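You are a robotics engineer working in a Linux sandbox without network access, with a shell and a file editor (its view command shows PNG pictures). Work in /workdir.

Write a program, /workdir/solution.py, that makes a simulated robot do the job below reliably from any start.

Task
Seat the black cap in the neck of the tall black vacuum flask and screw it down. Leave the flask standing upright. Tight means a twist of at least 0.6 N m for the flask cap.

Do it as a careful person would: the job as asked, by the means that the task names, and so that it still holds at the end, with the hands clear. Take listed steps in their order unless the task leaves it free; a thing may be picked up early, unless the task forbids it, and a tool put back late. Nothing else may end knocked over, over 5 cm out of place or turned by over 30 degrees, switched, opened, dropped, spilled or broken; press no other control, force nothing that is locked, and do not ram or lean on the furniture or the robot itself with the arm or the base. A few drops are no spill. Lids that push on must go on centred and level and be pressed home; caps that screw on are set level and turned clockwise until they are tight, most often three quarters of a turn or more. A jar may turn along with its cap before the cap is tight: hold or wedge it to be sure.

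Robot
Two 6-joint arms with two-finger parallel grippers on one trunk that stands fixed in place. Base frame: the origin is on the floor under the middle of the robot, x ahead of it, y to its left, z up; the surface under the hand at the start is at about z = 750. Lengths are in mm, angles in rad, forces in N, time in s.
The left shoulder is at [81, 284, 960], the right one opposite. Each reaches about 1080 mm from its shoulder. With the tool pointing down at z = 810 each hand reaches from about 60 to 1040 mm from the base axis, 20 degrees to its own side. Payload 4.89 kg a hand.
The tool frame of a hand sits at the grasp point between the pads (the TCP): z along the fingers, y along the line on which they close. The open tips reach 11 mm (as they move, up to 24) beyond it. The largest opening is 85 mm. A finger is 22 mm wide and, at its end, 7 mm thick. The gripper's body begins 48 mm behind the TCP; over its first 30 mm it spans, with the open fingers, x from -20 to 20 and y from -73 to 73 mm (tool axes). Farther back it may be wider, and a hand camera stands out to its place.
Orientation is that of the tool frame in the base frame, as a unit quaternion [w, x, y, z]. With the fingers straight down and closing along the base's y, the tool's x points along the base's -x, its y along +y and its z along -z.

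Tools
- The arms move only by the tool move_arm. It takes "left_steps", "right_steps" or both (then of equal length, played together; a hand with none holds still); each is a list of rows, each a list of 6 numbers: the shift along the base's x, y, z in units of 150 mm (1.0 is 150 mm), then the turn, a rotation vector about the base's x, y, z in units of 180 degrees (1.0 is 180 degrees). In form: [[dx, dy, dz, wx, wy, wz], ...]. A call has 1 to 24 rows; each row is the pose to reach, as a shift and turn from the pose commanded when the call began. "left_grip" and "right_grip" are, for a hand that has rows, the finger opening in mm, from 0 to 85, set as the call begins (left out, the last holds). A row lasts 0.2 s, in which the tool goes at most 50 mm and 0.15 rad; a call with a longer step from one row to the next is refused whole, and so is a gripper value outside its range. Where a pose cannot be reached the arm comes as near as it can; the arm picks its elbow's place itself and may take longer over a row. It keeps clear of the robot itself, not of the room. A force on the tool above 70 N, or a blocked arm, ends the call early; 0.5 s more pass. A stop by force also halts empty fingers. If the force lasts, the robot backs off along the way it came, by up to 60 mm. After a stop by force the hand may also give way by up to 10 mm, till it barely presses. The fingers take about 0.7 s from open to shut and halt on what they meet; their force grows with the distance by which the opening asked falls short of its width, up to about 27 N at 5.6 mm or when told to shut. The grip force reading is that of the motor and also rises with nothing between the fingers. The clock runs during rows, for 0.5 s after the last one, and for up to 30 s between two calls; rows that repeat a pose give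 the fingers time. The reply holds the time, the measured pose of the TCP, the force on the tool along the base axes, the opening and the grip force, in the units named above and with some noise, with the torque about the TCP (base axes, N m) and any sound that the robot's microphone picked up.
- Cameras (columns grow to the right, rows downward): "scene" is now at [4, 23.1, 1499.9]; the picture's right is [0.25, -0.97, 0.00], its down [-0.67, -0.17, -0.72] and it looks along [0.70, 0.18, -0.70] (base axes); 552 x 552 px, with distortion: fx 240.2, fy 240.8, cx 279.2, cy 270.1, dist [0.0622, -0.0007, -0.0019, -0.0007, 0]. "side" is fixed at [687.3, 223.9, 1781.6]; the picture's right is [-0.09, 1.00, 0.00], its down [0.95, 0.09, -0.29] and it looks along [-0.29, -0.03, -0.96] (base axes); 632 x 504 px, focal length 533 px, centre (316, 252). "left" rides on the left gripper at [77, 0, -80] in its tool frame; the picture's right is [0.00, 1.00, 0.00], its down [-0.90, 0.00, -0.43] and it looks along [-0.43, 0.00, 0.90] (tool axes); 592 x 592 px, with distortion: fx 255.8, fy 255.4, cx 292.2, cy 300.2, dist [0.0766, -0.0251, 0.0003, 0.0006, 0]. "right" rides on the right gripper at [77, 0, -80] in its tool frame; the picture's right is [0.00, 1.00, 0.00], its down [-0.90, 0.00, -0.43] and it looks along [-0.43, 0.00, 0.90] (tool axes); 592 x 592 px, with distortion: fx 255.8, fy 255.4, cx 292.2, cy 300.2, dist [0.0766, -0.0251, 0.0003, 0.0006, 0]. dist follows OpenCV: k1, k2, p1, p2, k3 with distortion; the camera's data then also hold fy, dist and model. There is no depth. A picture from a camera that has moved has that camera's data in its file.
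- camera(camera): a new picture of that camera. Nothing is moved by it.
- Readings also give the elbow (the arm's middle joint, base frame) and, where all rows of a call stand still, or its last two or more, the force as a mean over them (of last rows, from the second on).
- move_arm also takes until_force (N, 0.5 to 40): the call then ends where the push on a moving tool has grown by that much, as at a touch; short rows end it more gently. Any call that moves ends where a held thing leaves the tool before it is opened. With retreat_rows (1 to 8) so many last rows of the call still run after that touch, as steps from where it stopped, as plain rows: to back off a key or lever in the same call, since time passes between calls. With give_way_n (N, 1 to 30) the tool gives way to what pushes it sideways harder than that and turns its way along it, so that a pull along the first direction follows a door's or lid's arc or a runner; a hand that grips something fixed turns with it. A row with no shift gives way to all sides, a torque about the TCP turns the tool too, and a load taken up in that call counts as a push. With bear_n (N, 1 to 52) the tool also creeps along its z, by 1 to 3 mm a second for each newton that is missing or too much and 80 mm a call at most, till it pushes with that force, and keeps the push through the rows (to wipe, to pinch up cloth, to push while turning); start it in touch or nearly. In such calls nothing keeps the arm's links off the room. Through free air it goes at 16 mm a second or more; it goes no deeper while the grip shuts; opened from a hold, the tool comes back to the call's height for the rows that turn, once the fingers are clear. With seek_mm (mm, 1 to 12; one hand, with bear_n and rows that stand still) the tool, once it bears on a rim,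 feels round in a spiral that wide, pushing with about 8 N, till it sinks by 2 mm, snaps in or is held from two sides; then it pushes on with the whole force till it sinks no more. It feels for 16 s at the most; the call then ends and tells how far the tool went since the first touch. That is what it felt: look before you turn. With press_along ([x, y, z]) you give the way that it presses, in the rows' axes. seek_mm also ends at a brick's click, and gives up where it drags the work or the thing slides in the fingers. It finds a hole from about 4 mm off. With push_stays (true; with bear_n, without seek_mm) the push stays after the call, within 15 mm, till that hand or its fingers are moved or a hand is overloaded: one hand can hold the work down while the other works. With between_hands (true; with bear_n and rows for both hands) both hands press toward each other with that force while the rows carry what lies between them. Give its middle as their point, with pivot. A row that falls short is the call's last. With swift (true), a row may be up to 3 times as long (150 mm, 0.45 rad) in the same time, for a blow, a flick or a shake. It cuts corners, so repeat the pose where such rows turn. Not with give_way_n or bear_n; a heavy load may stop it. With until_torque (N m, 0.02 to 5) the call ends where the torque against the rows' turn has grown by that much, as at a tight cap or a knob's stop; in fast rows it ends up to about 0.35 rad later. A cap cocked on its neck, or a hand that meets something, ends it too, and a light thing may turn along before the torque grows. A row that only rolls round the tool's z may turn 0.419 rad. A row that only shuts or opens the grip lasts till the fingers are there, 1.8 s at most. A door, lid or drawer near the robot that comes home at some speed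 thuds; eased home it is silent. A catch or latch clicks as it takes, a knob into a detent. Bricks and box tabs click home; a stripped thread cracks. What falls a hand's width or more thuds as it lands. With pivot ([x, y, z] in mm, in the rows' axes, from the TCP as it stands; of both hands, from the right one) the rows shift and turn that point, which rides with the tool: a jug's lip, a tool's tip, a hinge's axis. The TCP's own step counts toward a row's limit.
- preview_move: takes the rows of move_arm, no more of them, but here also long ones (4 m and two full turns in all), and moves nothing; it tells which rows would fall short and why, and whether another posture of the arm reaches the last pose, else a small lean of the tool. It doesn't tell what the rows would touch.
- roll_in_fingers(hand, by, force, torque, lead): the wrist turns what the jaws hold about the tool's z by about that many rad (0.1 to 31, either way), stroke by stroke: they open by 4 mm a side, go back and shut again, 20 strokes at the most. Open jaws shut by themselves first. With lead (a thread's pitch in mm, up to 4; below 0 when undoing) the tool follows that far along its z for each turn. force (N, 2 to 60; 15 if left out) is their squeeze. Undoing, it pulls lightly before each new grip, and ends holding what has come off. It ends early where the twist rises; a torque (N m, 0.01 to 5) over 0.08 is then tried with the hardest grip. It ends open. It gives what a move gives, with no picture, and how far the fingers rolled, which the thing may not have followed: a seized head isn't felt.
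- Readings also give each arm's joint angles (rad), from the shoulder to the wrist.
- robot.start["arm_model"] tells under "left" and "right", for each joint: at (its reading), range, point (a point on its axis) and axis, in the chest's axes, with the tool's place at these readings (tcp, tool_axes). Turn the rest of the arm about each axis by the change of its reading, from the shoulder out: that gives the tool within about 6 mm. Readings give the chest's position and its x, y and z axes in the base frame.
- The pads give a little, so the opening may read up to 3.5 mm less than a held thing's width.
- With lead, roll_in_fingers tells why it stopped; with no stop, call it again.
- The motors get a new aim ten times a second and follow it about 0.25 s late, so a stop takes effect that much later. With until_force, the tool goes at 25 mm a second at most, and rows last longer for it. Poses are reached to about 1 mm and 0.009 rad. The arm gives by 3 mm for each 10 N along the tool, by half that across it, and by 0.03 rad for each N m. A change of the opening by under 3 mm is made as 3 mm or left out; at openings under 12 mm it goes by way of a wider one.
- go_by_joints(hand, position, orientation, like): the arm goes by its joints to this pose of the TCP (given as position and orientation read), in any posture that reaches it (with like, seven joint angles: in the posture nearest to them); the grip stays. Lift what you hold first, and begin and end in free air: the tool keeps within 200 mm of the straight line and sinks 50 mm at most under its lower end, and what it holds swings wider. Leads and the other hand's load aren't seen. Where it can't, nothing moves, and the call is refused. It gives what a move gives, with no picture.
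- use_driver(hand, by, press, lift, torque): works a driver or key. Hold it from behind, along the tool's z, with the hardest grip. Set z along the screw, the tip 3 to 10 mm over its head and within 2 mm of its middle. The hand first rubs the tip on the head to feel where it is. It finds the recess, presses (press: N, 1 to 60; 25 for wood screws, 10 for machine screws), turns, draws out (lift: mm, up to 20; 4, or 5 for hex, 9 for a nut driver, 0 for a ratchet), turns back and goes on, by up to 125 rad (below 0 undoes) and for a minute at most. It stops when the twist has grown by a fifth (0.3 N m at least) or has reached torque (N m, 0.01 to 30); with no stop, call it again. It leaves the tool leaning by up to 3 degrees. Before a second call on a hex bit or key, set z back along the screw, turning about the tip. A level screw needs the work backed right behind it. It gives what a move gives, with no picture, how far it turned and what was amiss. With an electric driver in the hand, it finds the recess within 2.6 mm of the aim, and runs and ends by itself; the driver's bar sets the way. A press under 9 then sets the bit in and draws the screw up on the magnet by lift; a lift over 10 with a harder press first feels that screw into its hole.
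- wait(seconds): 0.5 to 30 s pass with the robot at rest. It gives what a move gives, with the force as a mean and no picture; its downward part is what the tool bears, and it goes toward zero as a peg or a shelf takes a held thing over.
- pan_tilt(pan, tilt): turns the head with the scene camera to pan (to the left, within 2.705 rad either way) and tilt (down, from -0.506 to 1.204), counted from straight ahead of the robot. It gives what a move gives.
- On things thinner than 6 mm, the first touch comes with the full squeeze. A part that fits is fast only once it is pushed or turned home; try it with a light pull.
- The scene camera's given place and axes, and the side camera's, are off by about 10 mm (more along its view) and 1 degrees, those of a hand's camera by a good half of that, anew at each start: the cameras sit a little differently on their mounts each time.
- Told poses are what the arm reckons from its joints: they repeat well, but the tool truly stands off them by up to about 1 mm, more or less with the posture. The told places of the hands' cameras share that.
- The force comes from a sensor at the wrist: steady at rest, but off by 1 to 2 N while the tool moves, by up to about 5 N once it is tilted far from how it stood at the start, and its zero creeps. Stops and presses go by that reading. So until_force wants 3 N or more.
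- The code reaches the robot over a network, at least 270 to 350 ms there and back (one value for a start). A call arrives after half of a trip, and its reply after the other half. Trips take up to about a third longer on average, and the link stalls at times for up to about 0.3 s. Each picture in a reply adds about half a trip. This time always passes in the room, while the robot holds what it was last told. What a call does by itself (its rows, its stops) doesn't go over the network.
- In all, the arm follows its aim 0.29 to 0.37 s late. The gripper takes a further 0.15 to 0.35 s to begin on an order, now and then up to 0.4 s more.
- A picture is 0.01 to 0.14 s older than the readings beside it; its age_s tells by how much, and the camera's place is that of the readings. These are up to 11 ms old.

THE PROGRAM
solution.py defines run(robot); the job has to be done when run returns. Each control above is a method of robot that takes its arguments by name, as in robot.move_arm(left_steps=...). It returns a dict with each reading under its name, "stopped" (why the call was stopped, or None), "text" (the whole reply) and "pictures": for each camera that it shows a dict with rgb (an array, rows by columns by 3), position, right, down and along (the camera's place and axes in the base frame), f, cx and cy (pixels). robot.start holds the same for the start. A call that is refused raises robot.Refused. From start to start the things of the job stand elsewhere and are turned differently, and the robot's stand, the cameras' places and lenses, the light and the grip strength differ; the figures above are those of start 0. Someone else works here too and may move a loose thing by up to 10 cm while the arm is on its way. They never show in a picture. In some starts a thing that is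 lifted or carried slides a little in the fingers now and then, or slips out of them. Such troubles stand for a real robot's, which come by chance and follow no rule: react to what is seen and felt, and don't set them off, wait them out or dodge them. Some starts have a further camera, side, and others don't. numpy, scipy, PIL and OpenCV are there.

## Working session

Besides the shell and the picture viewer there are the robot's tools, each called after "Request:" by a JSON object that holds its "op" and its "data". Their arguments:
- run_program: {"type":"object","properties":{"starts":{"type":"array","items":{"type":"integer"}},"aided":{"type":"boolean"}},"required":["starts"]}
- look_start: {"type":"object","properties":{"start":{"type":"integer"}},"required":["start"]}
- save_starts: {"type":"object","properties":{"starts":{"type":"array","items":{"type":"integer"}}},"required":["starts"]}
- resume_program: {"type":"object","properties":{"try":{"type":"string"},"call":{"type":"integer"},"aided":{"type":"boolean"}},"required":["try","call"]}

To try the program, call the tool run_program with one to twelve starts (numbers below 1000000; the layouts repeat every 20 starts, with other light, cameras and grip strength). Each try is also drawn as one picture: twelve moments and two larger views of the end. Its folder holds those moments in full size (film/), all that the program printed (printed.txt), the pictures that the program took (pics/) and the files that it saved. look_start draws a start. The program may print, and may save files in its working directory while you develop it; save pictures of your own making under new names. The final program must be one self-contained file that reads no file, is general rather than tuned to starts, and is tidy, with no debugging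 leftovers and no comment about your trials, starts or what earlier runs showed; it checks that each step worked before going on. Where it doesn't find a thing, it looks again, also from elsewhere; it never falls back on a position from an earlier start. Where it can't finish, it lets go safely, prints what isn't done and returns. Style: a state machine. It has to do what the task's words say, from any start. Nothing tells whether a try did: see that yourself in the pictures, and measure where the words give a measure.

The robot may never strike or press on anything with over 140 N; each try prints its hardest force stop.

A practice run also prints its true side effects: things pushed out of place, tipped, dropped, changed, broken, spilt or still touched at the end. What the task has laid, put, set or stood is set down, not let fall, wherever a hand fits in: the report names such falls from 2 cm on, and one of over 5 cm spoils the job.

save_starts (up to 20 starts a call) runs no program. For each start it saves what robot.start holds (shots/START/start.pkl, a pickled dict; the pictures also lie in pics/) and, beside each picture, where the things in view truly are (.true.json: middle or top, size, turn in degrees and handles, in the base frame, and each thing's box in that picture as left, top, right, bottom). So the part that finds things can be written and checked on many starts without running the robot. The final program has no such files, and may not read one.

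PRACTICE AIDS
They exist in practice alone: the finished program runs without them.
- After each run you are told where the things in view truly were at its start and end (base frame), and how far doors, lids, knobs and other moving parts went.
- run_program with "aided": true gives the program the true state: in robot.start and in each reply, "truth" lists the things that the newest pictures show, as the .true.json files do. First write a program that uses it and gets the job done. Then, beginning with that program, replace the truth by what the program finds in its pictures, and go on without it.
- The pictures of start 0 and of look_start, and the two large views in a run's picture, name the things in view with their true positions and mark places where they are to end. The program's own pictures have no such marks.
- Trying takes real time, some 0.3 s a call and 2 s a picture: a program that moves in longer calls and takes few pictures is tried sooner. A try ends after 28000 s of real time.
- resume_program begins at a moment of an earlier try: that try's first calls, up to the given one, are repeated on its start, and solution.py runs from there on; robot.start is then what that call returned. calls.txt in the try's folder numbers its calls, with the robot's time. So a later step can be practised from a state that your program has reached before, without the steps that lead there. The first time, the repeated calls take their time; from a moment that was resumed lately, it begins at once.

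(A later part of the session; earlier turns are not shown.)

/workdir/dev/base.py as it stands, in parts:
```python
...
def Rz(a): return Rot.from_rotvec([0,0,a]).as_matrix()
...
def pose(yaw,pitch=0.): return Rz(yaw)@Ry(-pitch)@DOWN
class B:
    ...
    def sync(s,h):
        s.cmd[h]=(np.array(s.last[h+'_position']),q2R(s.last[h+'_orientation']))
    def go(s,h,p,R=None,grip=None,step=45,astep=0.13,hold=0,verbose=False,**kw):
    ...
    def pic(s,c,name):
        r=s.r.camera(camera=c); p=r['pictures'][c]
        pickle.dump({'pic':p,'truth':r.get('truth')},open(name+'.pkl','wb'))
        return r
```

```bash
cd /workdir; ls runs/003_start0 runs/003_start0/pics; head -c 5000 runs/003_start0/printed.txt; cat runs/003_start0/calls.txt
```

```text
runs/003_start0:
calls.txt
cap_top1.pkl
cap_top2.pkl
cap_top3.pkl
film
film.png
fl_side0.pkl
fl_side1.pkl
fl_side2.pkl
fl_side3.pkl
fl_top1.pkl
fl_top2.pkl
pics
printed.txt
sc.pkl
sd.pkl
solution.py

runs/003_start0/pics:
000_left.json
000_left.png
000_right.json
000_right.png
000_scene.json
000_scene.png
000_side.json
000_side.png
002_left.json
002_left.png
004_left.json
004_left.png
007_left.json
007_left.png
010_left.json
010_left.png
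013_left.json
013_left.png
018_right.json
018_right.png
021_right.json
021_right.png
023_right.json
023_right.png
025_right.json
025_right.png
026_scene.json
026_scene.png
027_side.json
027_side.png
[{'name': 'vacuum flask', 'centre': [692.0, 175.0, 897.0], 'size': [88.0, 88.0, 295.0], 'yaw': 32.0, 'tilt': 0, 'foot_top_z': [750.0, 1045.0]}, {'name': 'large notepad', 'centre': [450.0, 790.0, 1236.0], 'size': [210.0, 297.0, 8.0], 'yaw': 174.0, 'tilt': 0, 'foot_top_z': [1232.0, 1240.0]}]
-- go left t 2.5 stopped None []
time_s: 2.5
left_position: [569.4, 179.9, 1000.0]
left_orientation: [-0.002, -0.002, 1.0, 0.001]
left_contact_force: [-0.3, -0.7, 0.1]
left_wrist_torque: [0.08, -0.06, -0.01]
left_grip_width: 85.2
left_grip_force: 0.1
left_joint angles: [0.201, 0.19, 0.0, 1.733, 1.918, 1.573, 0.204]
left_elbow: [137.2, 396.8, 1377.1]
right_position: [386.1, -38.4, 1214.0]
right_orientation: [0.0, 0.0, 1.0, 0.0]
right_contact_force: [0.4, 0.8, -0.4]
right_wrist_torque: [-0.13, 0.06, 0.01]
right_grip_width: 85.2
right_grip_force: 0.1
right_joint angles: [0.593, -0.003, 0.0, 1.393, 1.389, 1.571, 0.593]
right_elbow: [55.0, -414.9, 1385.0]
left joints allow a turn about the tool's z of: [3.142, -2.793]
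chest position: [0.1, 0.0, 959.9]
chest axes: [[1.0, -0.0001, 0.0], [0.0001, 1.0, 0.0], [0.0, 0.0, 1.0]]
head pan, tilt: [0.251, 0.77]
    left [569.4, 179.9, 1000.0] [-0.002, -0.002, 1.0, 0.001] F [-0.3, -0.7, 0.1] T [0.08, -0.06, -0.01] w 85.2 gf 0.1 q [0.201, 0.19, 0.0, 1.733, 1.918, 1.573, 0.204]
dict_keys(['stopped', 'text', 'time_s', 'left_position', 'left_orientation', 'left_contact_force', 'left_wrist_torque', 'left_grip_width', 'left_grip_force', 'left_joint angles', 'left_elbow', 'right_position', 'right_orientation', 'right_contact_force', 'right_wrist_torque', 'right_grip_width', 'right_grip_force', 'right_joint angles', 'right_elbow', "left joints allow a turn about the tool's z of", 'chest position', 'chest axes', 'head pan, tilt', 'truth', 'pictures'])
[{'name': 'vacuum flask', 'centre': [692.0, 175.0, 897.0], 'size': [88.0, 88.0, 295.0], 'yaw': 32.0, 'tilt': 0, 'foot_top_z': [750.0, 1045.0]}, {'name': 'flask cap', 'centre': [550.0, 170.0, 773.0], 'size': [62.0, 62.0, 46.0], 'yaw': 90.0, 'tilt': 0, 'foot_top_z': [750.0, 795.0]}]
dict_keys(['stopped', 'text', 'taken', 'truth', 'pictures']) taken [{'name': 'vacuum flask', 'centre': [692.0, 175.0, 897.0], 'size': [88.0, 88.0, 295.0], 'yaw': 32.0, 'tilt': 0, 'foot_top_z': [750.0, 1045.0]}, {'name': 'flask cap', 'centre': [550.0, 170.0, 773.0], 'size': [62.0, 62.0, 46.0], 'yaw': 90.0, 'tilt': 0, 'foot_top_z': [750.0, 795.0]}]
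-- go left t 4.5 stopped None []
    left [549.7, 170.3, 880.3] [-0.001, -0.002, 1.0, 0.0] F [-0.3, -0.7, 0.1] T [0.1, -0.07, 0.0] w 85.2 gf 0.0 q [0.225, 0.3, 0.0, 1.939, 2.239, 1.571, 0.229]
-- go left t 6.3 stopped None []
    left [550.6, 170.3, 825.5] [0.0, -0.002, 1.0, 0.0] F [-0.2, -0.4, 0.0] T [0.05, -0.05, 0.0] w 85.2 gf 0.1 q [0.225, 0.396, 0.0, 1.986, 2.382, 1.571, 0.227]
-- go left t 9.3 stopped None []
    left [549.3, 170.4, 1150.0] [0.0, -0.002, 1.0, 0.0] F [0.1, -0.3, -0.6] T [0.05, 0.0, -0.02] w 85.2 gf 0.0 q [0.225, 0.096, 0.0, 1.452, 1.55, 1.571, 0.229]
-- go left t 11.1 stopped None []
    left [691.7, 175.1, 1149.7] [-0.001, -0.002, 1.0, 0.0] F [-0.5, -0.2, 0.1] T [0.01, -0.09, -0.02] w 85.2 gf 0.1 q [0.171, 0.426, 0.0, 1.03, 1.454, 1.571, 0.173]
-- go left t 12.9 stopped None []
    left [692.2, 175.2, 1090.1] [-0.001, -0.002, 1.0, 0.0] F [-0.4, -0.3, 0.2] T [0.04, -0.07, 0.0] w 85.2 gf 0.1 q [0.171, 0.421, 0.0, 1.192, 1.609, 1.571, 0.173]
-- go left t 14.7 stopped None []
    left [692.3, 175.2, 1149.8] [0.0, -0.002, 1.0, 0.0] F [0.0, -0.3, -0.2] T [0.04, -0.01, -0.03] w 85.2 gf 0.1 q [0.171, 0.424, 0.0, 1.033, 1.457, 1.571, 0.173]
-- go left t 17.2 stopped None []
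    left [449.7, 340.0, 1279.8] [0.002, -0.002, 1.0, -0.001] F [0.0, -0.6, -0.3] T [0.1, 0.0, -0.03] w 85.2 gf 0.0 q [-0.143, -0.213, 0.0, 1.401, 1.19, 1.567, -0.14]
-- go right t 20.9 stopped None []
time_s: 20.9
left_position: [450.2, 339.9, 1280.0]
left_orientation: [0.0, -0.002, 1.0, 0.0]
left_contact_force: [0.1, -0.2, -0.4]
left_wrist_torque: [0.04, -0.01, -0.01]
left_grip_width: 85.2
left_grip_force: 0.0
left_joint angles: [-0.141, -0.211, 0.0, 1.398, 1.189, 1.571, -0.138]
left_elbow: [-26.9, 401.2, 1376.0]
right_position: [595.8, 59.6, 1149.9]
right_orientation: [0.639, -0.299, 0.642, 0.3]
right_contact_force: [-1.2, -1.5, -1.1]
right_wrist_torque: [0.29, -0.13, 0.09]
right_grip_width: 85.2
right_grip_force: 0.0
right_joint angles: [0.375, 0.475, 0.0, 1.918, 3.96, 1.072, 0.0]
right_elbow: [238.2, -342.2, 1338.0]
right joints allow a turn about the tool's z of: [2.967, -2.967]
chest position: [0.2, 0.0, 959.9]
chest axes: [[1.0, 0.0001, -0.0001], [-0.0001, 1.0, 0.0], [0.0001, 0.0, 1.0]]
head pan, tilt: [0.251, 0.77]
    right [595.8, 59.6, 1149.9] [0.639, -0.299, 0.642, 0.3] F [-1.2, -1.5, -1.1] T [0.29, -0.13, 0.09] w 85.2 gf 0.0 q [0.375, 0.475, 0.0, 1.918, 3.96, 1.072, 0.0]
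-- go right t 22.7 stopped None []
    right [628.0, 98.3, 1119.8] [0.64, -0.299, 0.641, 0.3] F [-1.3, -1.8, -1.7] T [0.34, -0.2, 0.1] w 85.2 gf 0.1 q [0.422, 0.616, 01 2.5 s move_arm
2 2.8 s camera
3 4.5 s move_arm
4 4.8 s camera
5 6.3 s move_arm
6 6.6 s camera
7 9.3 s move_arm
8 11.1 s move_arm
9 11.3 s camera
10 12.9 s move_arm
11 13.2 s camera
12 14.7 s move_arm
13 17.2 s move_arm
14 20.9 s move_arm
15 21.2 s camera
16 22.7 s move_arm
17 23.1 s camera
18 24.5 s move_arm
19 24.8 s camera
20 26.3 s move_arm
21 26.6 s camera
22 27.1 s camera
23 27.6 s camera
```

View /workdir/runs/003_start0/film.png

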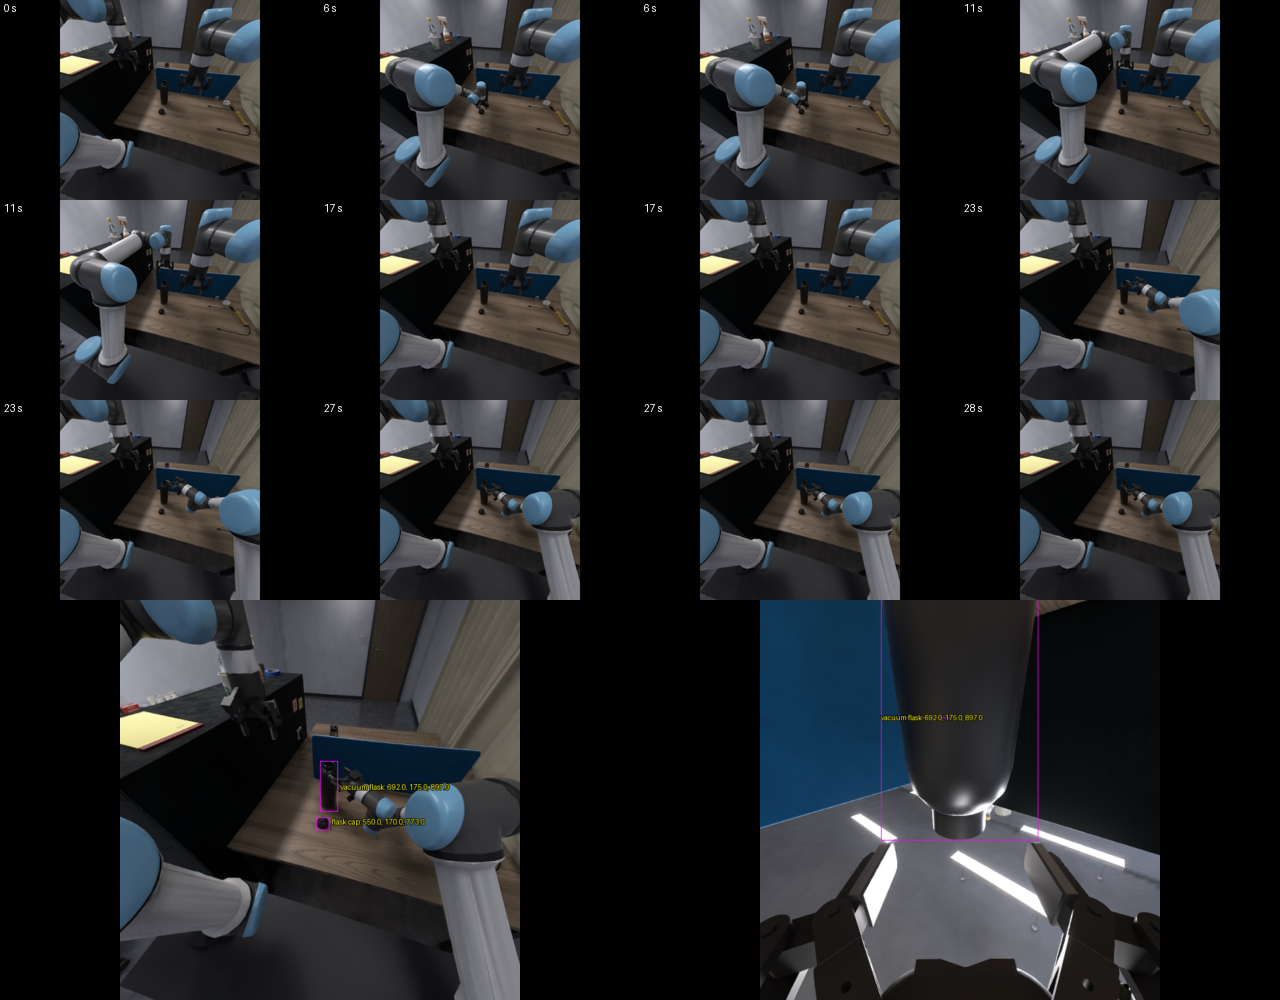

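```bash
cd /workdir; cat > dev/vis.py <<'EOF'
import numpy as np, cv2, pickle
def project(c,P):
    d=np.asarray(P,float)-c['position']
    z=d@c['along'];x=d@c['right']/z;y=d@c['down']/z
    k1,k2,p1,p2,k3=c.get('dist',np.zeros(5))
    r2=x*x+y*y;g=1+r2*(k1+r2*(k2+r2*k3))
    return np.stack([c['f']*(x*g+2*p1*x*y+p2*(r2+2*x*x))+c['cx'],c.get('fy',c['f'])*(y*g+p1*(r2+2*y*y)+2*p2*x*y)+c['cy']],-1)
def rect(c,O,a,b,ra,rb,s,gamma=0.6,grid=10):
    A,Bv=np.meshgrid(np.arange(ra[0],ra[1],1/s),np.arange(rb[1],rb[0],-1/s))
    P=np.array(O)+A[...,None]*a+Bv[...,None]*b
    uv=project(c,P).astype(np.float32)
    im=cv2.remap(c['rgb'],uv[...,0],uv[...,1],cv2.INTER_CUBIC)
    im=(255*(im/255)**gamma).astype(np.uint8)
    if grid:
        for v in range(int(np.ceil(ra[0]/grid))*grid,int(ra[1]),grid):
            x=int((v-ra[0])*s); im[::6,x]=(255,255,0); cv2.putText(im,str(v),(x-8,12),0,0.35,(255,255,0))
        for v in range(int(np.ceil(rb[0]/grid))*grid+grid,int(rb[1]),grid):
            y=int((rb[1]-v)*s); im[y,::6]=(255,255,0); cv2.putText(im,str(v),(0,y),0,0.35,(255,255,0))
    return im
def side(c,O,ra,rb,s,**k):
    d=np.array(O,float)-c['position'];d[2]=0;d/=np.linalg.norm(d)
    return rect(c,O,np.array([d[1],-d[0],0]),np.array([0,0,1.]),ra,rb,s,**k)
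def top(c,O,r,s,**k): return rect(c,O,np.array([0,-1.,0]),np.array([1.,0,0]),(-r,r),(-r,r),s,**k)
def save(n,im): cv2.imwrite(n,im[...,::-1])
EOF
python3 - <<'EOF'
import sys; sys.path.insert(0,'dev')
from vis import *
L=lambda n:pickle.load(open(f'runs/003_start0/{n}.pkl','rb'))['pic']
a=np.hstack([side(L(n),[692,175,1045],(-55,55),(-100,20),5) for n in('fl_side0','fl_side1','fl_side2')])
save('/tmp/a.png',a)
a=np.vstack([np.hstack([L(n)['rgb'] for n in('cap_top1','cap_top2','cap_top3')]),np.hstack([L(n)['rgb'] for n in('fl_top1','fl_top2','fl_side1')])])
save('/tmp/b.png',a)
EOF
```

```text
(no output)
```

View /tmp/a.png

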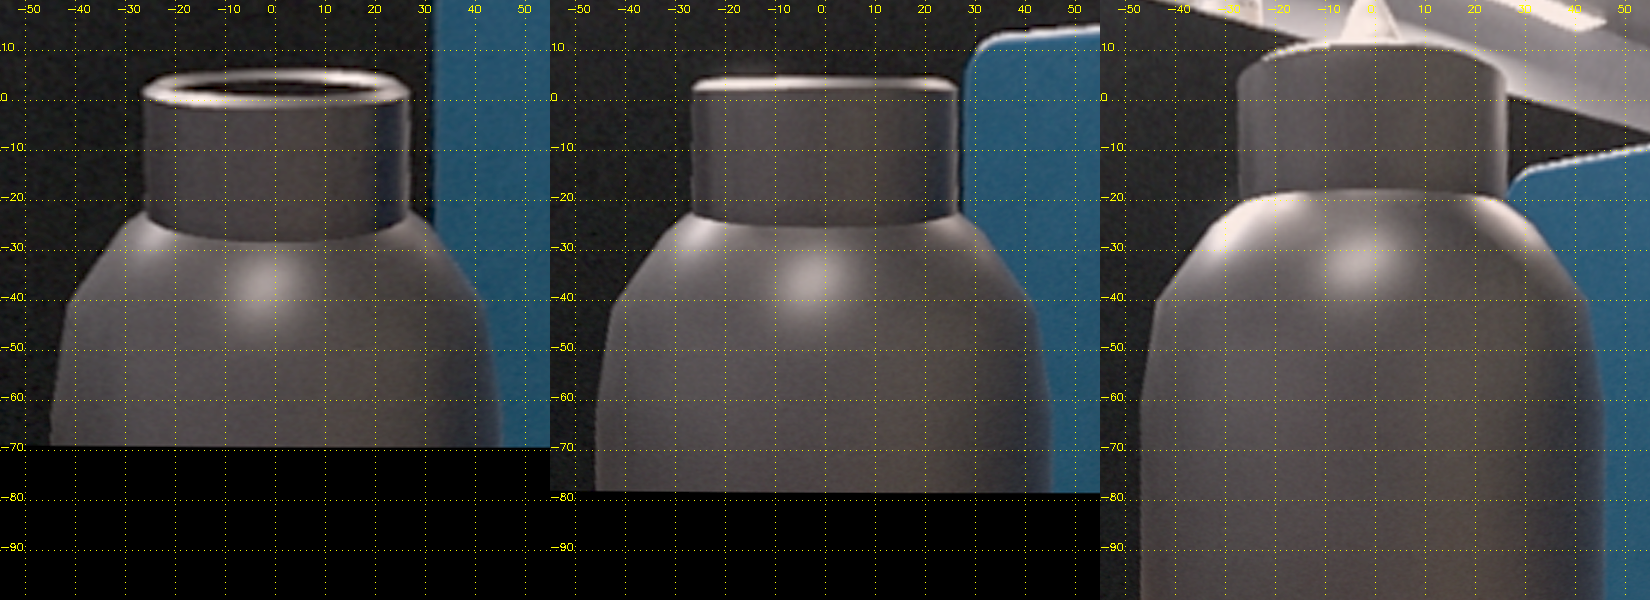

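View /tmp/b.png

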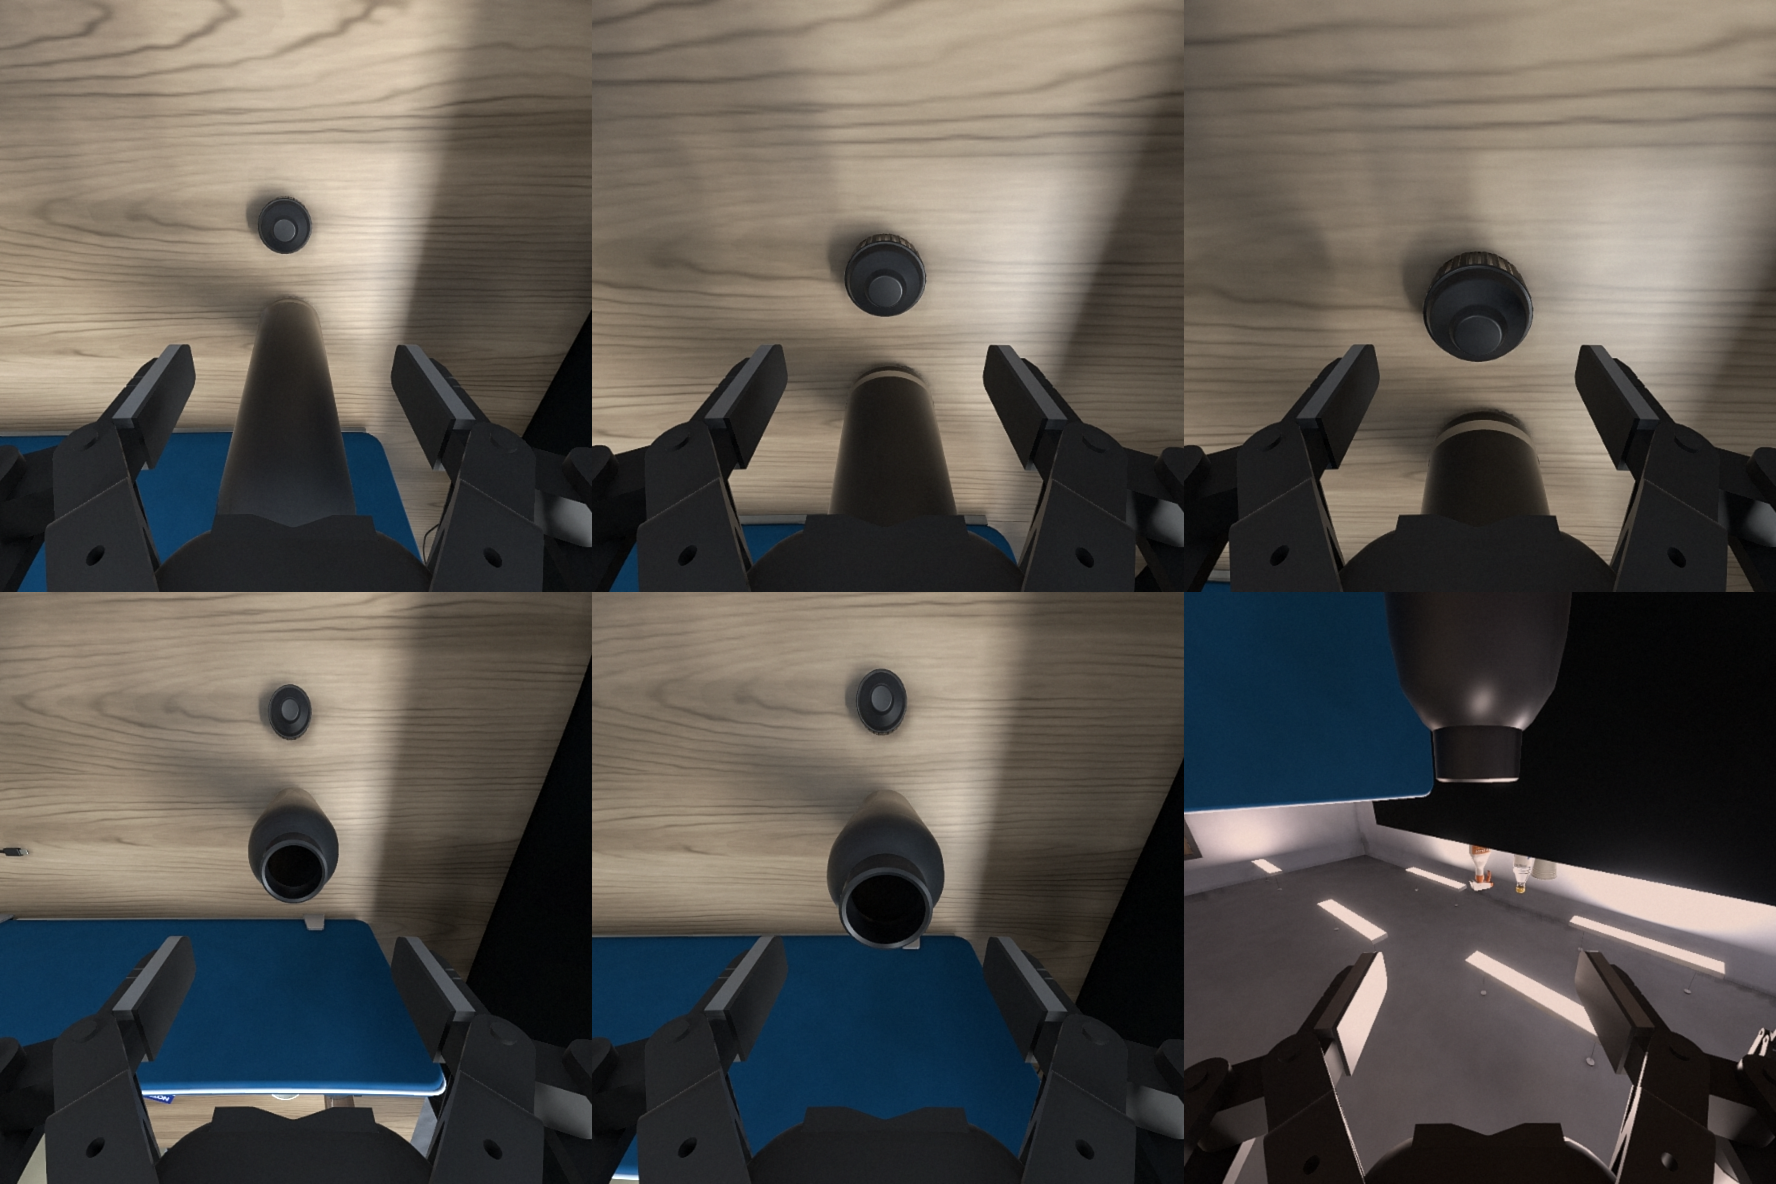

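```bash
cd /workdir; cat dev/base.py > solution.py; cat >> solution.py <<'EOF'
def run(robot):
    b=B(robot)
    cap=[550,170]
    b.go('left',[cap[0],cap[1],900],pose(0))
    b.go('left',[cap[0],cap[1],777],pose(0),step=25,hold=1)
    b.go('left',[cap[0],cap[1],777],pose(0),grip=0,verbose=True); b.pic('left','held0')
    b.go('left',[cap[0],cap[1],900],pose(0),hold=3); b.pic('left','held1')
    b.go('left',[cap[0],cap[1],1150],pose(0),hold=3); b.pic('left','held2')
    b.go('left',[600,50,1150],pose(np.pi/2+np.radians(50)-np.pi/2),hold=3)
    th=np.radians(50);u=np.array([np.cos(th),np.sin(th),0])
    F=np.array([600,50,1140.])
    b.go('right',[400,-200,1214],pose(0))
    b.go('right',F-u*170+[0,0,77],pose(th,np.pi/2)); b.pic('right','cap_side0')
    b.go('right',F-u*70+[0,0,77],pose(th,np.pi/2)); b.pic('right','cap_side1')
    b.go('right',F-u*70+[0,0,0],pose(th,np.pi/2)); b.pic('right','cap_side2')
    b.go('right',F-u*30+[0,0,-50],pose(th,np.pi/2)); b.pic('right','cap_side3')
    b.go('right',F-u*170+[0,0,-50],pose(th,np.pi/2))
    F=np.array([692,175,1045.])
    b.go('left',[692,175,1150],pose(th),hold=2); b.pic('left','over0')
    b.go('left',[692,175,1090],pose(th),hold=2); b.pic('left','over1')
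    b.go('right',F-u*120+[0,0,77],pose(th,np.pi/2)); b.pic('right','seat0')
    b.go('left',[692,175,1030],pose(th),step=5,until_force=6,verbose=True); b.pic('right','seat1'); b.pic('left','seat1l')
EOF
```

```text
(no output)
```

Request:
{"op": "run_program", "data": {"starts": [0], "aided": true}}

```text
start 0: the program ran to its end; ended at 41 s after 28 calls; force stops 0; side effects: flask/cap is still touched; picture: runs/004_start0/film.png
truly, at the start (base frame, mm): vacuum flask middle [692.0, 175.0, 897.0], turned 32.0 degrees; large notepad middle [450.0, 790.0, 1236.0], turned 174.0 degrees
truly, at the end (base frame, mm): vacuum flask middle [692.0, 174.0, 897.0], turned 32.0 degrees; flask cap middle [692.0, 174.0, 1050.0], turned 140.0 degrees
.641, -0.3, 0.64, 0.299] F [-0.5, -0.9, -1.1] T [0.26, -0.12, 0.13] w 85.2 gf 0.0 q [0.265, 0.375, 0.0, 2.131, 4.079, 0.962, -0.002]
-- go right t 27.8 stopped None []
    right [580.3, 26.9, 1090.1] [0.641, -0.301, 0.64, 0.299] F [-0.3, -1.1, -1.2] T [0.28, -0.14, 0.17] w 85.2 gf 0.1 q [0.318, 0.548, 0.0, 2.037, 4.157, 1.014, -0.002]
-- go right t 30.0 stopped None []
    right [490.4, -79.7, 1089.8] [0.641, -0.299, 0.641, 0.298] F [-0.4, -1.2, -2.3] T [0.38, -0.22, 0.16] w 85.2 gf 0.1 q [0.075, 0.361, 0.0, 2.428, 4.36, 0.773, -0.002]
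-- go left t 32.1 stopped None []
    left [691.8, 175.4, 1150.1] [-0.001, -0.421, 0.907, -0.002] F [0.1, -0.4, -0.8] T [0.05, -0.01, -0.02] w 62.0 gf 26.3 q [0.169, 0.422, 0.0, 1.033, 1.457, 1.567, 1.037]
-- go left t 34.3 stopped None []
    left [692.2, 175.5, 1090.4] [-0.001, -0.421, 0.907, -0.002] F [-0.5, -0.2, -0.9] T [0.02, -0.08, -0.02] w 62.0 gf 26.9 q [0.169, 0.417, 0.0, 1.194, 1.613, 1.566, 1.037]
-- go right t 36.7 stopped None []
    right [614.4, 82.9, 1121.9] [0.64, -0.3, 0.64, 0.299] F [-0.6, -1.3, -2.0] T [0.35, -0.22, 0.14] w 85.2 gf 0.1 q [0.405, 0.578, 0.0, 1.84, 3.986, 1.1, -0.003]
-- go left t 39.8 stopped stopped in row 9 (left hand): the force on the tool changed by as much as was asked; the commanded pose now lies on the row's line, as far along as the tool got []
time_s: 39.8
left_position: [692.1, 174.7, 1055.2]
left_orientation: [-0.001, -0.421, 0.907, -0.002]
left_contact_force: [-0.9, 0.0, 0.4]
left_wrist_torque: [0.01, -0.08, 0.0]
left_grip_width: 62.0
left_grip_force: 26.6
left_joint angles: [0.169, 0.426, 0.0, 1.272, 1.698, 1.567, 1.038]
left_elbow: [232.1, 382.8, 1346.9]
right_position: [614.5, 82.8, 1121.9]
right_orientation: [0.641, -0.3, 0.64, 0.299]
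right_contact_force: [-0.6, -1.5, -2.0]
right_wrist_torque: [0.37, -0.22, 0.17]
right_grip_width: 85.2
right_grip_force: 0.0
right_joint angles: [0.405, 0.579, 0.0, 1.84, 3.988, 1.101, -0.002]
right_elbow: [271.0, -321.9, 1316.3]
left joints allow a turn about the tool's z of: [4.014, -1.92]
chest position: [0.1, 0.0, 959.9]
chest axes: [[1.0, 0.0, 0.0], [0.0, 1.0, 0.0], [0.0, 0.0, 1.0]]
head pan, tilt: [0.251, 0.77]
stopped in row 9 (left hand): the force on the tool changed by as much as was asked; the commanded pose now lies on the row's line, as far along as the tool got
    left [692.1, 174.7, 1055.2] [-0.001, -0.421, 0.907, -0.002] F [-0.9, 0.0, 0.4] T [0.01, -0.08, 0.0] w 62.0 gf 26.6 q [0.169, 0.426, 0.0, 1.272, 1.698, 1.567, 1.038]
```

```bash
cd /workdir; grep -v '^[a-z]' runs/004_start0/printed.txt | head -30; python3 - <<'EOF'
import sys; sys.path.insert(0,'dev')
from vis import *
L=lambda n:pickle.load(open(f'runs/004_start0/{n}.pkl','rb'))['pic']
a=np.hstack([side(L(n),[600,50,1123],(-45,45),(-30,70),6) for n in('cap_side0','cap_side1','cap_side3')])
b=np.hstack([side(L(n),[692,175,1045],(-45,45),(-40,60),6) for n in('seat0','seat1','seat1')])
save('/tmp/a.png',np.vstack([a,b]))
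a=np.vstack([np.hstack([L(n)['rgb'] for n in('held0','held1','cap_side3')]),np.hstack([L(n)['rgb'] for n in('over0','over1','seat1l')])])
save('/tmp/b.png',a)
EOF
```

```text
-- go left t 2.9 stopped None []
    left [549.6, 170.1, 900.5] [-0.001, -0.002, 1.0, 0.001] F [-0.5, -0.5, -0.6] T [0.05, -0.08, -0.01] w 85.2 gf 0.1 q [0.227, 0.272, 0.0, 1.916, 2.183, 1.573, 0.229]
-- go left t 5.0 stopped None []
    left [550.0, 170.1, 777.8] [0.0, -0.002, 1.0, 0.0] F [-0.1, -0.3, -0.1] T [0.05, -0.02, 0.0] w 85.2 gf 0.1 q [0.225, 0.49, 0.0, 2.014, 2.505, 1.571, 0.229]
-- go left t 7.4 stopped None []
    left [550.0, 170.1, 777.8] [0.0, -0.002, 1.0, -0.001] F [0.0, -0.1, 0.0] T [0.01, 0.01, 0.01] w 62.0 gf 26.5 q [0.225, 0.49, 0.0, 2.014, 2.505, 1.569, 0.227]
-- go left t 10.0 stopped None []
    left [550.2, 170.4, 900.4] [0.0, -0.002, 1.0, 0.0] F [-0.2, -0.3, -0.8] T [0.04, -0.06, -0.05] w 62.0 gf 26.9 q [0.225, 0.271, 0.0, 1.916, 2.189, 1.571, 0.227]
-- go left t 13.2 stopped None []
    left [549.6, 170.3, 1149.9] [0.0, -0.002, 1.0, 0.0] F [-0.4, -0.5, -0.9] T [0.05, -0.08, -0.01] w 62.0 gf 26.1 q [0.225, 0.098, 0.0, 1.45, 1.548, 1.571, 0.227]
-- go left t 16.6 stopped None []
    left [600.1, 50.0, 1150.1] [-0.001, -0.421, 0.907, -0.002] F [-0.1, 0.2, -0.6] T [-0.04, -0.01, -0.01] w 62.0 gf 26.5 q [0.393, 0.36, 0.0, 1.124, 1.484, 1.566, 1.262]
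-- go right t 18.4 stopped None []
    right [400.1, -200.1, 1214.0] [0.0, 0.0, 1.0, 0.003] F [0.2, 0.9, -0.3] T [-0.16, 0.05, 0.04] w 85.2 gf 0.0 q [0.234, -0.241, 0.0, 1.597, 1.358, 1.567, 0.234]
-- go right t 22.1 stopped None []
    right [490.5, -80.5, 1217.4] [0.641, -0.301, 0.641, 0.297] F [-0.5, -2.7, -1.7] T [0.31, -0.18, 0.28] w 85.2 gf 0.1 q [0.073, -0.005, 0.0, 2.327, 3.887, 0.771, -0.007]
-- go right t 24.1 stopped None []
    right [554.9, -3.1, 1216.6] [0.641, -0.3, 0.641, 0.299] F [-0.5, -1.1, -1.3] T [0.3, -0.16, 0.13] w 85.2 gf 0.2 q [0.265, 0.22, 0.0, 2.068, 3.857, 0.96, -0.003]
-- go right t 26.0 stopped None []
    right [554.9, -3.7, 1140.3] [0.641, -0.3, 0.64, 0.299] F [-0.5, -0.9, -1.1] T [0.26, -0.12, 0.13] w 85.2 gf 0.0 q [0.265, 0.375, 0.0, 2.131, 4.079, 0.962, -0.002]
-- go right t 27.8 stopped None []
    right [580.3, 26.9, 1090.1] [0.641, -0.301, 0.64, 0.299] F [-0.3, -1.1, -1.2] T [0.28, -0.14, 0.17] w 85.2 gf 0.1 q [0.318, 0.548, 0.0, 2.037, 4.157, 1.014, -0.002]
-- go right t 30.0 stopped None []
    right [490.4, -79.7, 1089.8] [0.641, -0.299, 0.641, 0.298] F [-0.4, -1.2, -2.3] T [0.38, -0.22, 0.16] w 85.2 gf 0.1 q [0.075, 0.361, 0.0, 2.428, 4.36, 0.773, -0.002]
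-- go left t 32.1 stopped None []
    left [691.8, 175.4, 1150.1] [-0.001, -0.421, 0.907, -0.002] F [0.1, -0.4, -0.8] T [0.05, -0.01, -0.02] w 62.0 gf 26.3 q [0.169, 0.422, 0.0, 1.033, 1.457, 1.567, 1.037]
-- go left t 34.3 stopped None []
    left [692.2, 175.5, 1090.4] [-0.001, -0.421, 0.907, -0.002] F [-0.5, -0.2, -0.9] T [0.02, -0.08, -0.02] w 62.0 gf 26.9 q [0.169, 0.417, 0.0, 1.194, 1.613, 1.566, 1.037]
-- go right t 36.7 stopped None []
    right [614.4, 82.9, 1121.9] [0.64, -0.3, 0.64, 0.299] F [-0.6, -1.3, -2.0] T [0.35, -0.22, 0.14] w 85.2 gf 0.1 q [0.405, 0.578, 0.0, 1.84, 3.986, 1.1, -0.003]
```

View /tmp/a.png

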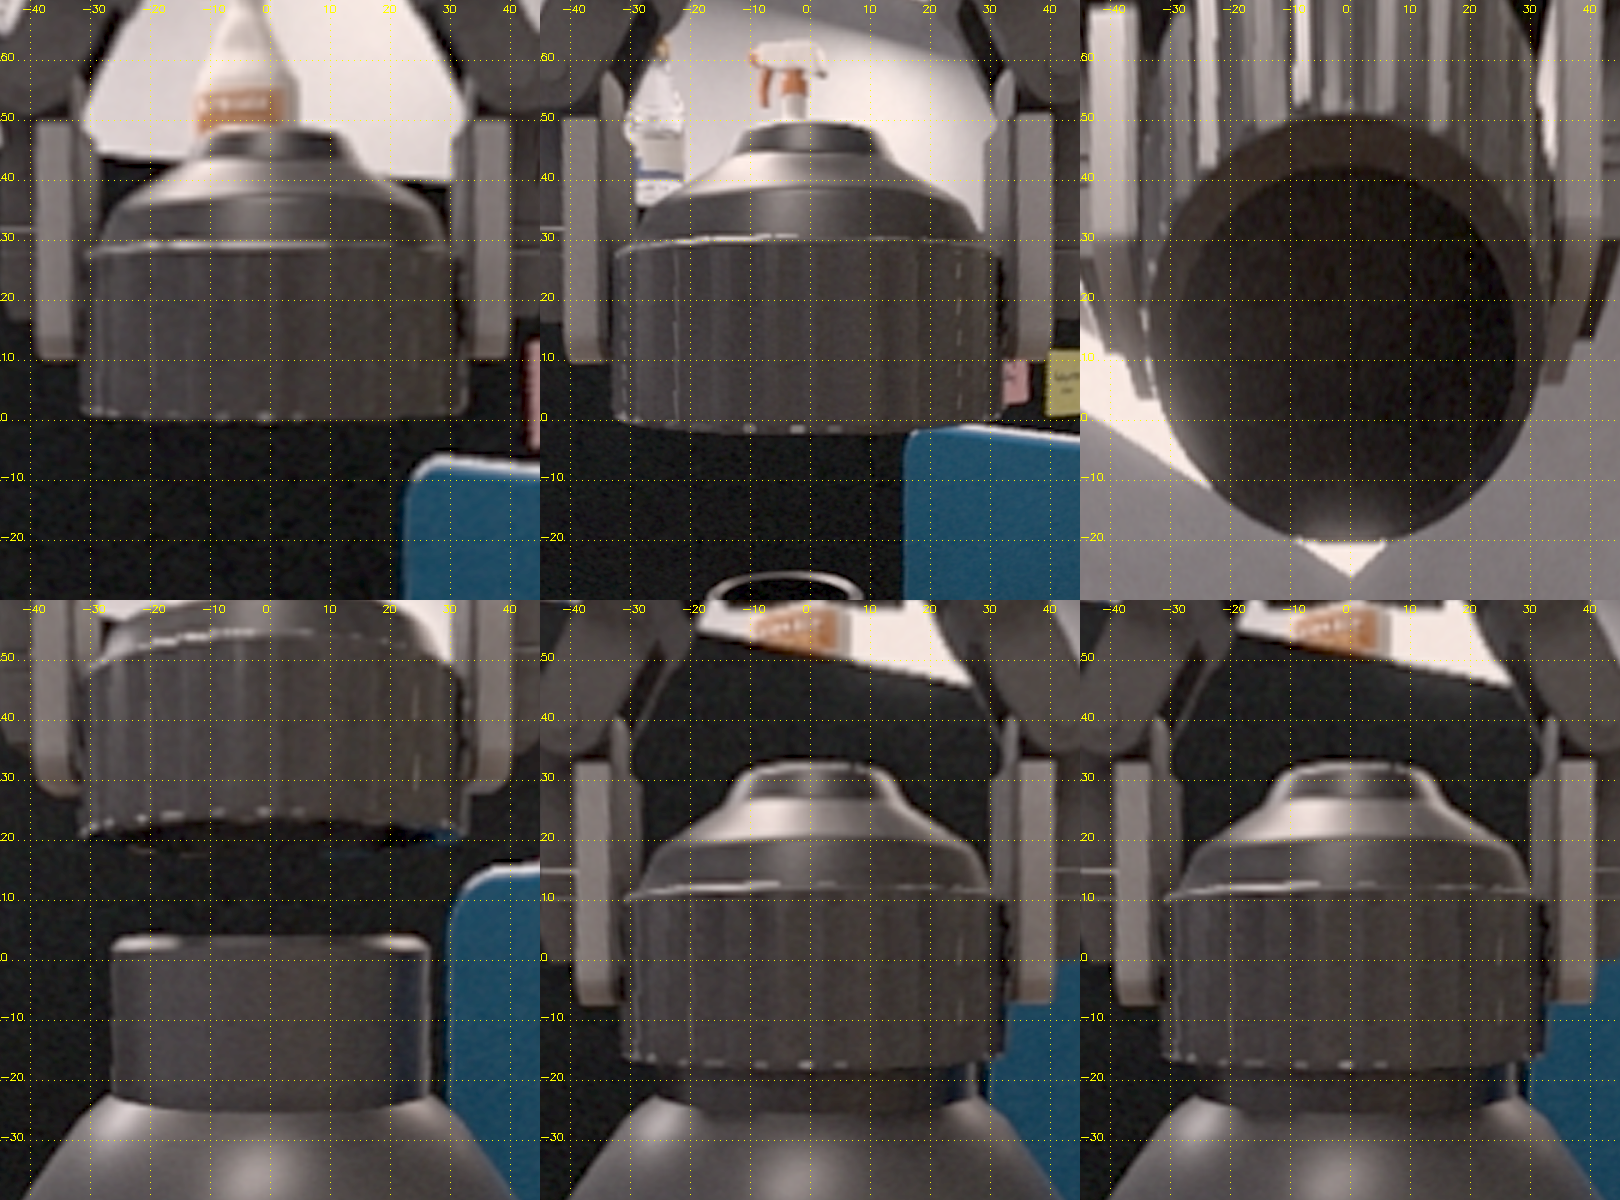

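View /tmp/b.png

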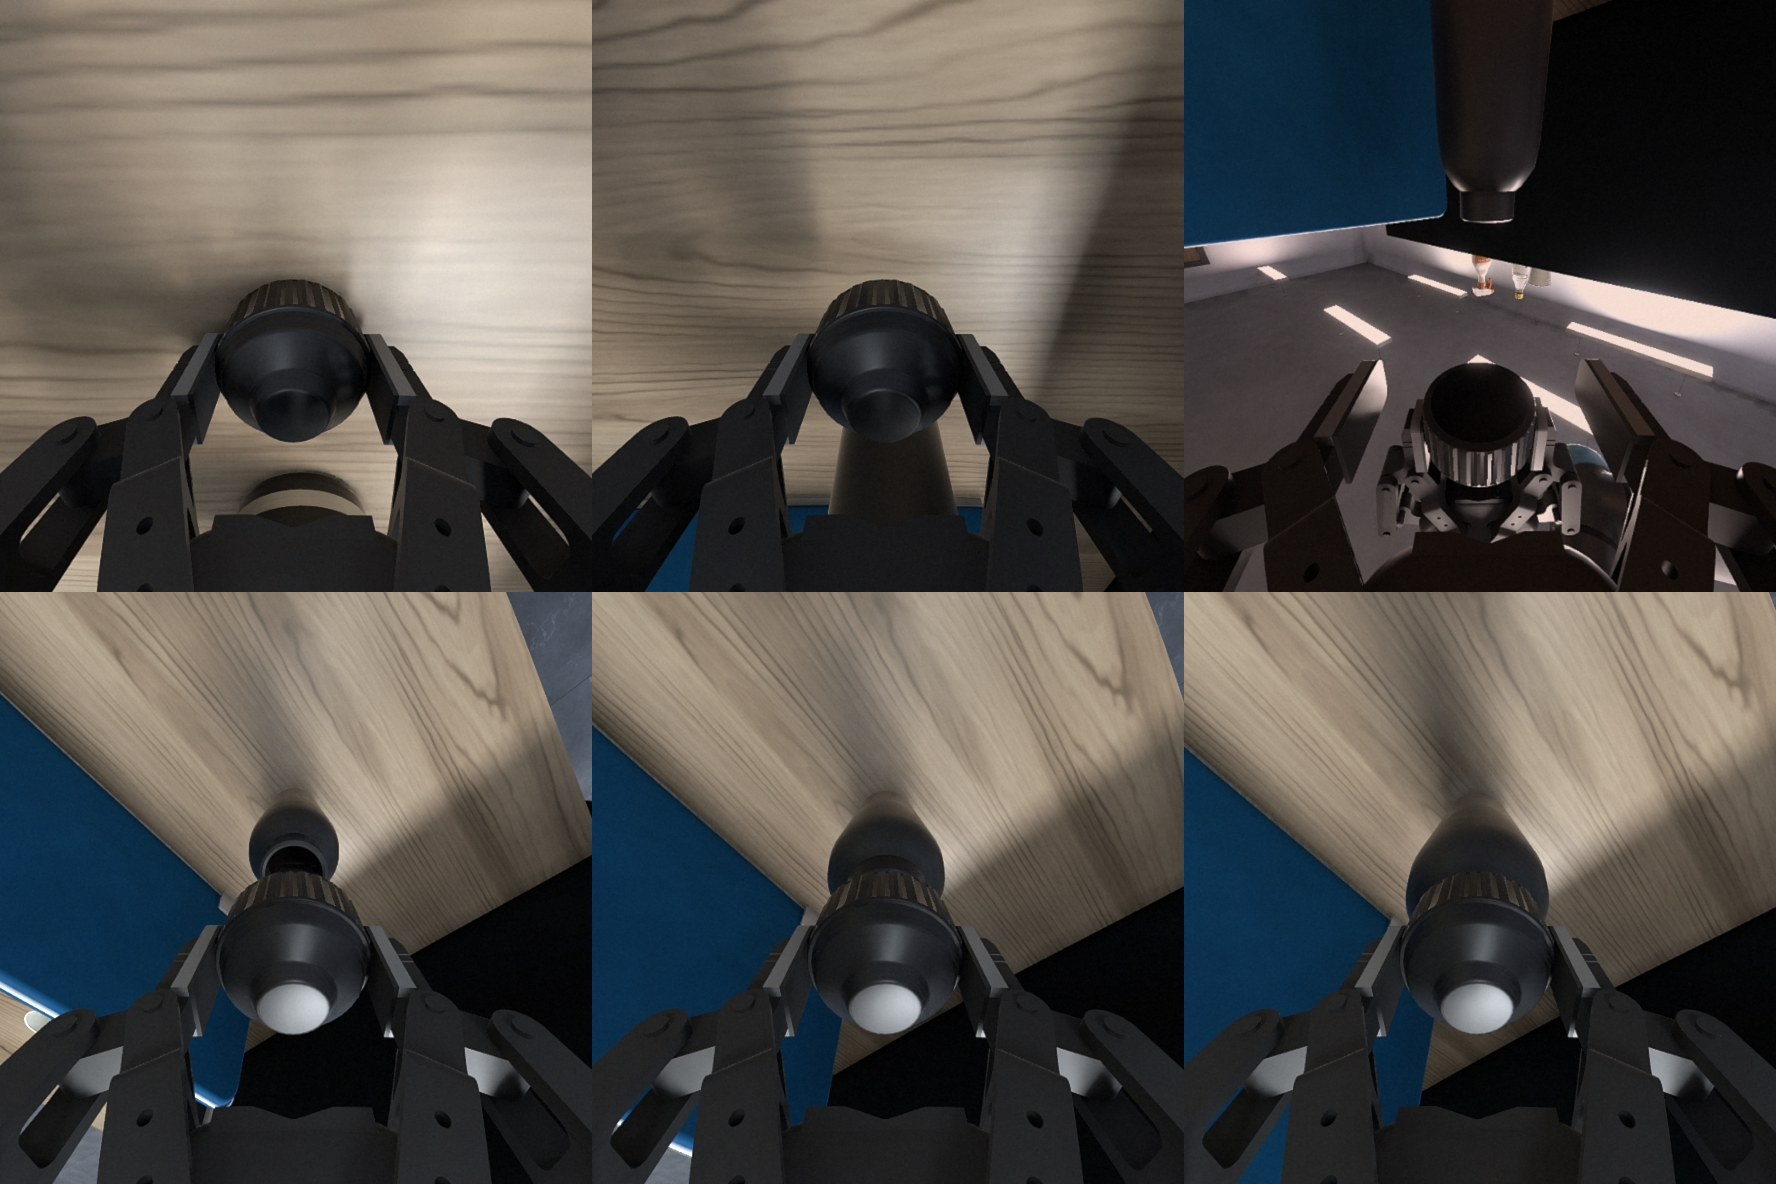

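```bash
cd /workdir; tail -4 runs/004_start0/calls.txt; cat dev/base.py > solution.py; cat >> solution.py <<'EOF'
def tr(r):
    print('      truth',[(t['name'][:6],t['centre'],t['yaw'],t['tilt']) for t in r.get('truth',[]) if 'flask' in t['name']])
def run(robot):
    robot.start.update(robot.wait(seconds=0.5))
    b=B(robot)
    p,R=b.cmd['left']
    b.go('left',p,Rz(np.radians(110))@R); tr(b.last)
    for k in range(14):
        p,R=b.cmd['left']
        r=b.go('left',p,Rz(-0.39)@R,bear_n=8,verbose=k==0); b.sync('left'); tr(r); print(r['text'].splitlines()[-1])
    b.pic('right','end')
EOF
```

```text
25 37.0 s camera
26 39.8 s move_arm
27 40.1 s camera
28 40.6 s camera
```

Request:
{"op": "resume_program", "data": {"try": "runs/004_start0", "call": 28, "aided": true}}

```text
start 0: the program ran to its end; ended at 70 s after 17 calls; force stops 0; side effects: flask/cap is still touched; picture: runs/005_start0/film.png
truly, at the start (base frame, mm): vacuum flask middle [692.0, 175.0, 897.0], turned 32.0 degrees; large notepad middle [450.0, 790.0, 1236.0], turned 174.0 degrees
truly, at the end (base frame, mm): vacuum flask middle [692.0, 174.0, 897.0], turned 138.0 degrees; flask cap middle [692.0, 174.0, 1047.0], turned -63.0 degrees
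 0.0, 1.274, 1.7, 1.567, 0.234]
      truth [('vacuum', [693.0, 174.0, 897.0], 139.0, 0), ('flask ', [693.0, 174.0, 1048.0], 94.0, 0)]
head pan, tilt: [0.251, 0.77]
-- go left t 59.5 stopped None []
    left [692.3, 174.8, 1053.0] [-0.001, 0.162, 0.987, -0.001] F [0.1, -1.7, 7.7] T [0.0, 0.09, 0.05] w 62.0 gf 26.8 q [0.169, 0.429, 0.0, 1.274, 1.7, 1.569, -0.157]
      truth [('vacuum', [693.0, 174.0, 897.0], 139.0, 0), ('flask ', [692.0, 174.0, 1048.0], 71.0, 0)]
head pan, tilt: [0.251, 0.77]
-- go left t 61.3 stopped None []
    left [692.2, 174.9, 1052.9] [0.0, 0.351, 0.936, -0.001] F [-0.6, -1.7, 7.8] T [0.02, 0.0, 0.05] w 62.0 gf 26.7 q [0.169, 0.429, 0.0, 1.274, 1.702, 1.569, -0.546]
      truth [('vacuum', [692.0, 174.0, 897.0], 139.0, 0), ('flask ', [692.0, 175.0, 1048.0], 49.0, 0)]
head pan, tilt: [0.251, 0.77]
-- go left t 63.0 stopped None []
    left [692.1, 174.9, 1052.7] [0.0, 0.526, 0.85, -0.001] F [-0.5, -1.9, 7.7] T [0.06, 0.02, 0.06] w 62.0 gf 26.1 q [0.171, 0.428, 0.0, 1.276, 1.703, 1.569, -0.937]
      truth [('vacuum', [692.0, 174.0, 897.0], 139.0, 0), ('flask ', [692.0, 175.0, 1048.0], 26.0, 0)]
head pan, tilt: [0.251, 0.77]
-- go left t 64.7 stopped None []
    left [691.8, 174.9, 1052.4] [-0.001, 0.681, 0.733, -0.001] F [-0.1, -1.5, 6.1] T [0.03, 0.01, 0.06] w 62.0 gf 26.2 q [0.171, 0.428, 0.0, 1.278, 1.703, 1.571, -1.326]
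      truth [('vacuum', [692.0, 174.0, 897.0], 139.0, 0), ('flask ', [692.0, 175.0, 1047.0], 4.0, 0)]
head pan, tilt: [0.251, 0.77]
-- go left t 66.5 stopped None []
    left [692.1, 174.5, 1051.9] [-0.001, 0.809, 0.588, 0.0] F [-0.5, 0.0, 8.0] T [0.03, 0.12, 0.06] w 62.0 gf 26.8 q [0.171, 0.429, 0.0, 1.276, 1.703, 1.573, -1.712]
      truth [('vacuum', [692.0, 174.0, 897.0], 139.0, 0), ('flask ', [692.0, 174.0, 1047.0], -18.0, 0)]
head pan, tilt: [0.251, 0.77]
-- go left t 68.2 stopped None []
    left [691.8, 174.8, 1051.7] [0.0, 0.907, 0.42, 0.0] F [-0.6, -1.7, 7.9] T [0.0, 0.02, 0.06] w 62.0 gf 26.4 q [0.171, 0.428, 0.0, 1.279, 1.707, 1.571, -2.103]
      truth [('vacuum', [692.0, 174.0, 897.0], 139.0, 0), ('flask ', [692.0, 174.0, 1047.0], -40.0, 0)]
head pan, tilt: [0.251, 0.77]
-- go left t 69.7 stopped None []
    left [691.9, 174.6, 1051.4] [-0.001, 0.972, 0.236, 0.001] F [-0.6, 0.2, 8.2] T [0.02, 0.12, 0.08] w 62.0 gf 26.4 q [0.171, 0.428, 0.0, 1.279, 1.707, 1.573, -2.492]
      truth [('vacuum', [692.0, 174.0, 897.0], 138.0, 0), ('flask ', [692.0, 174.0, 1047.0], -63.0, 0)]
head pan, tilt: [0.251, 0.77]
```

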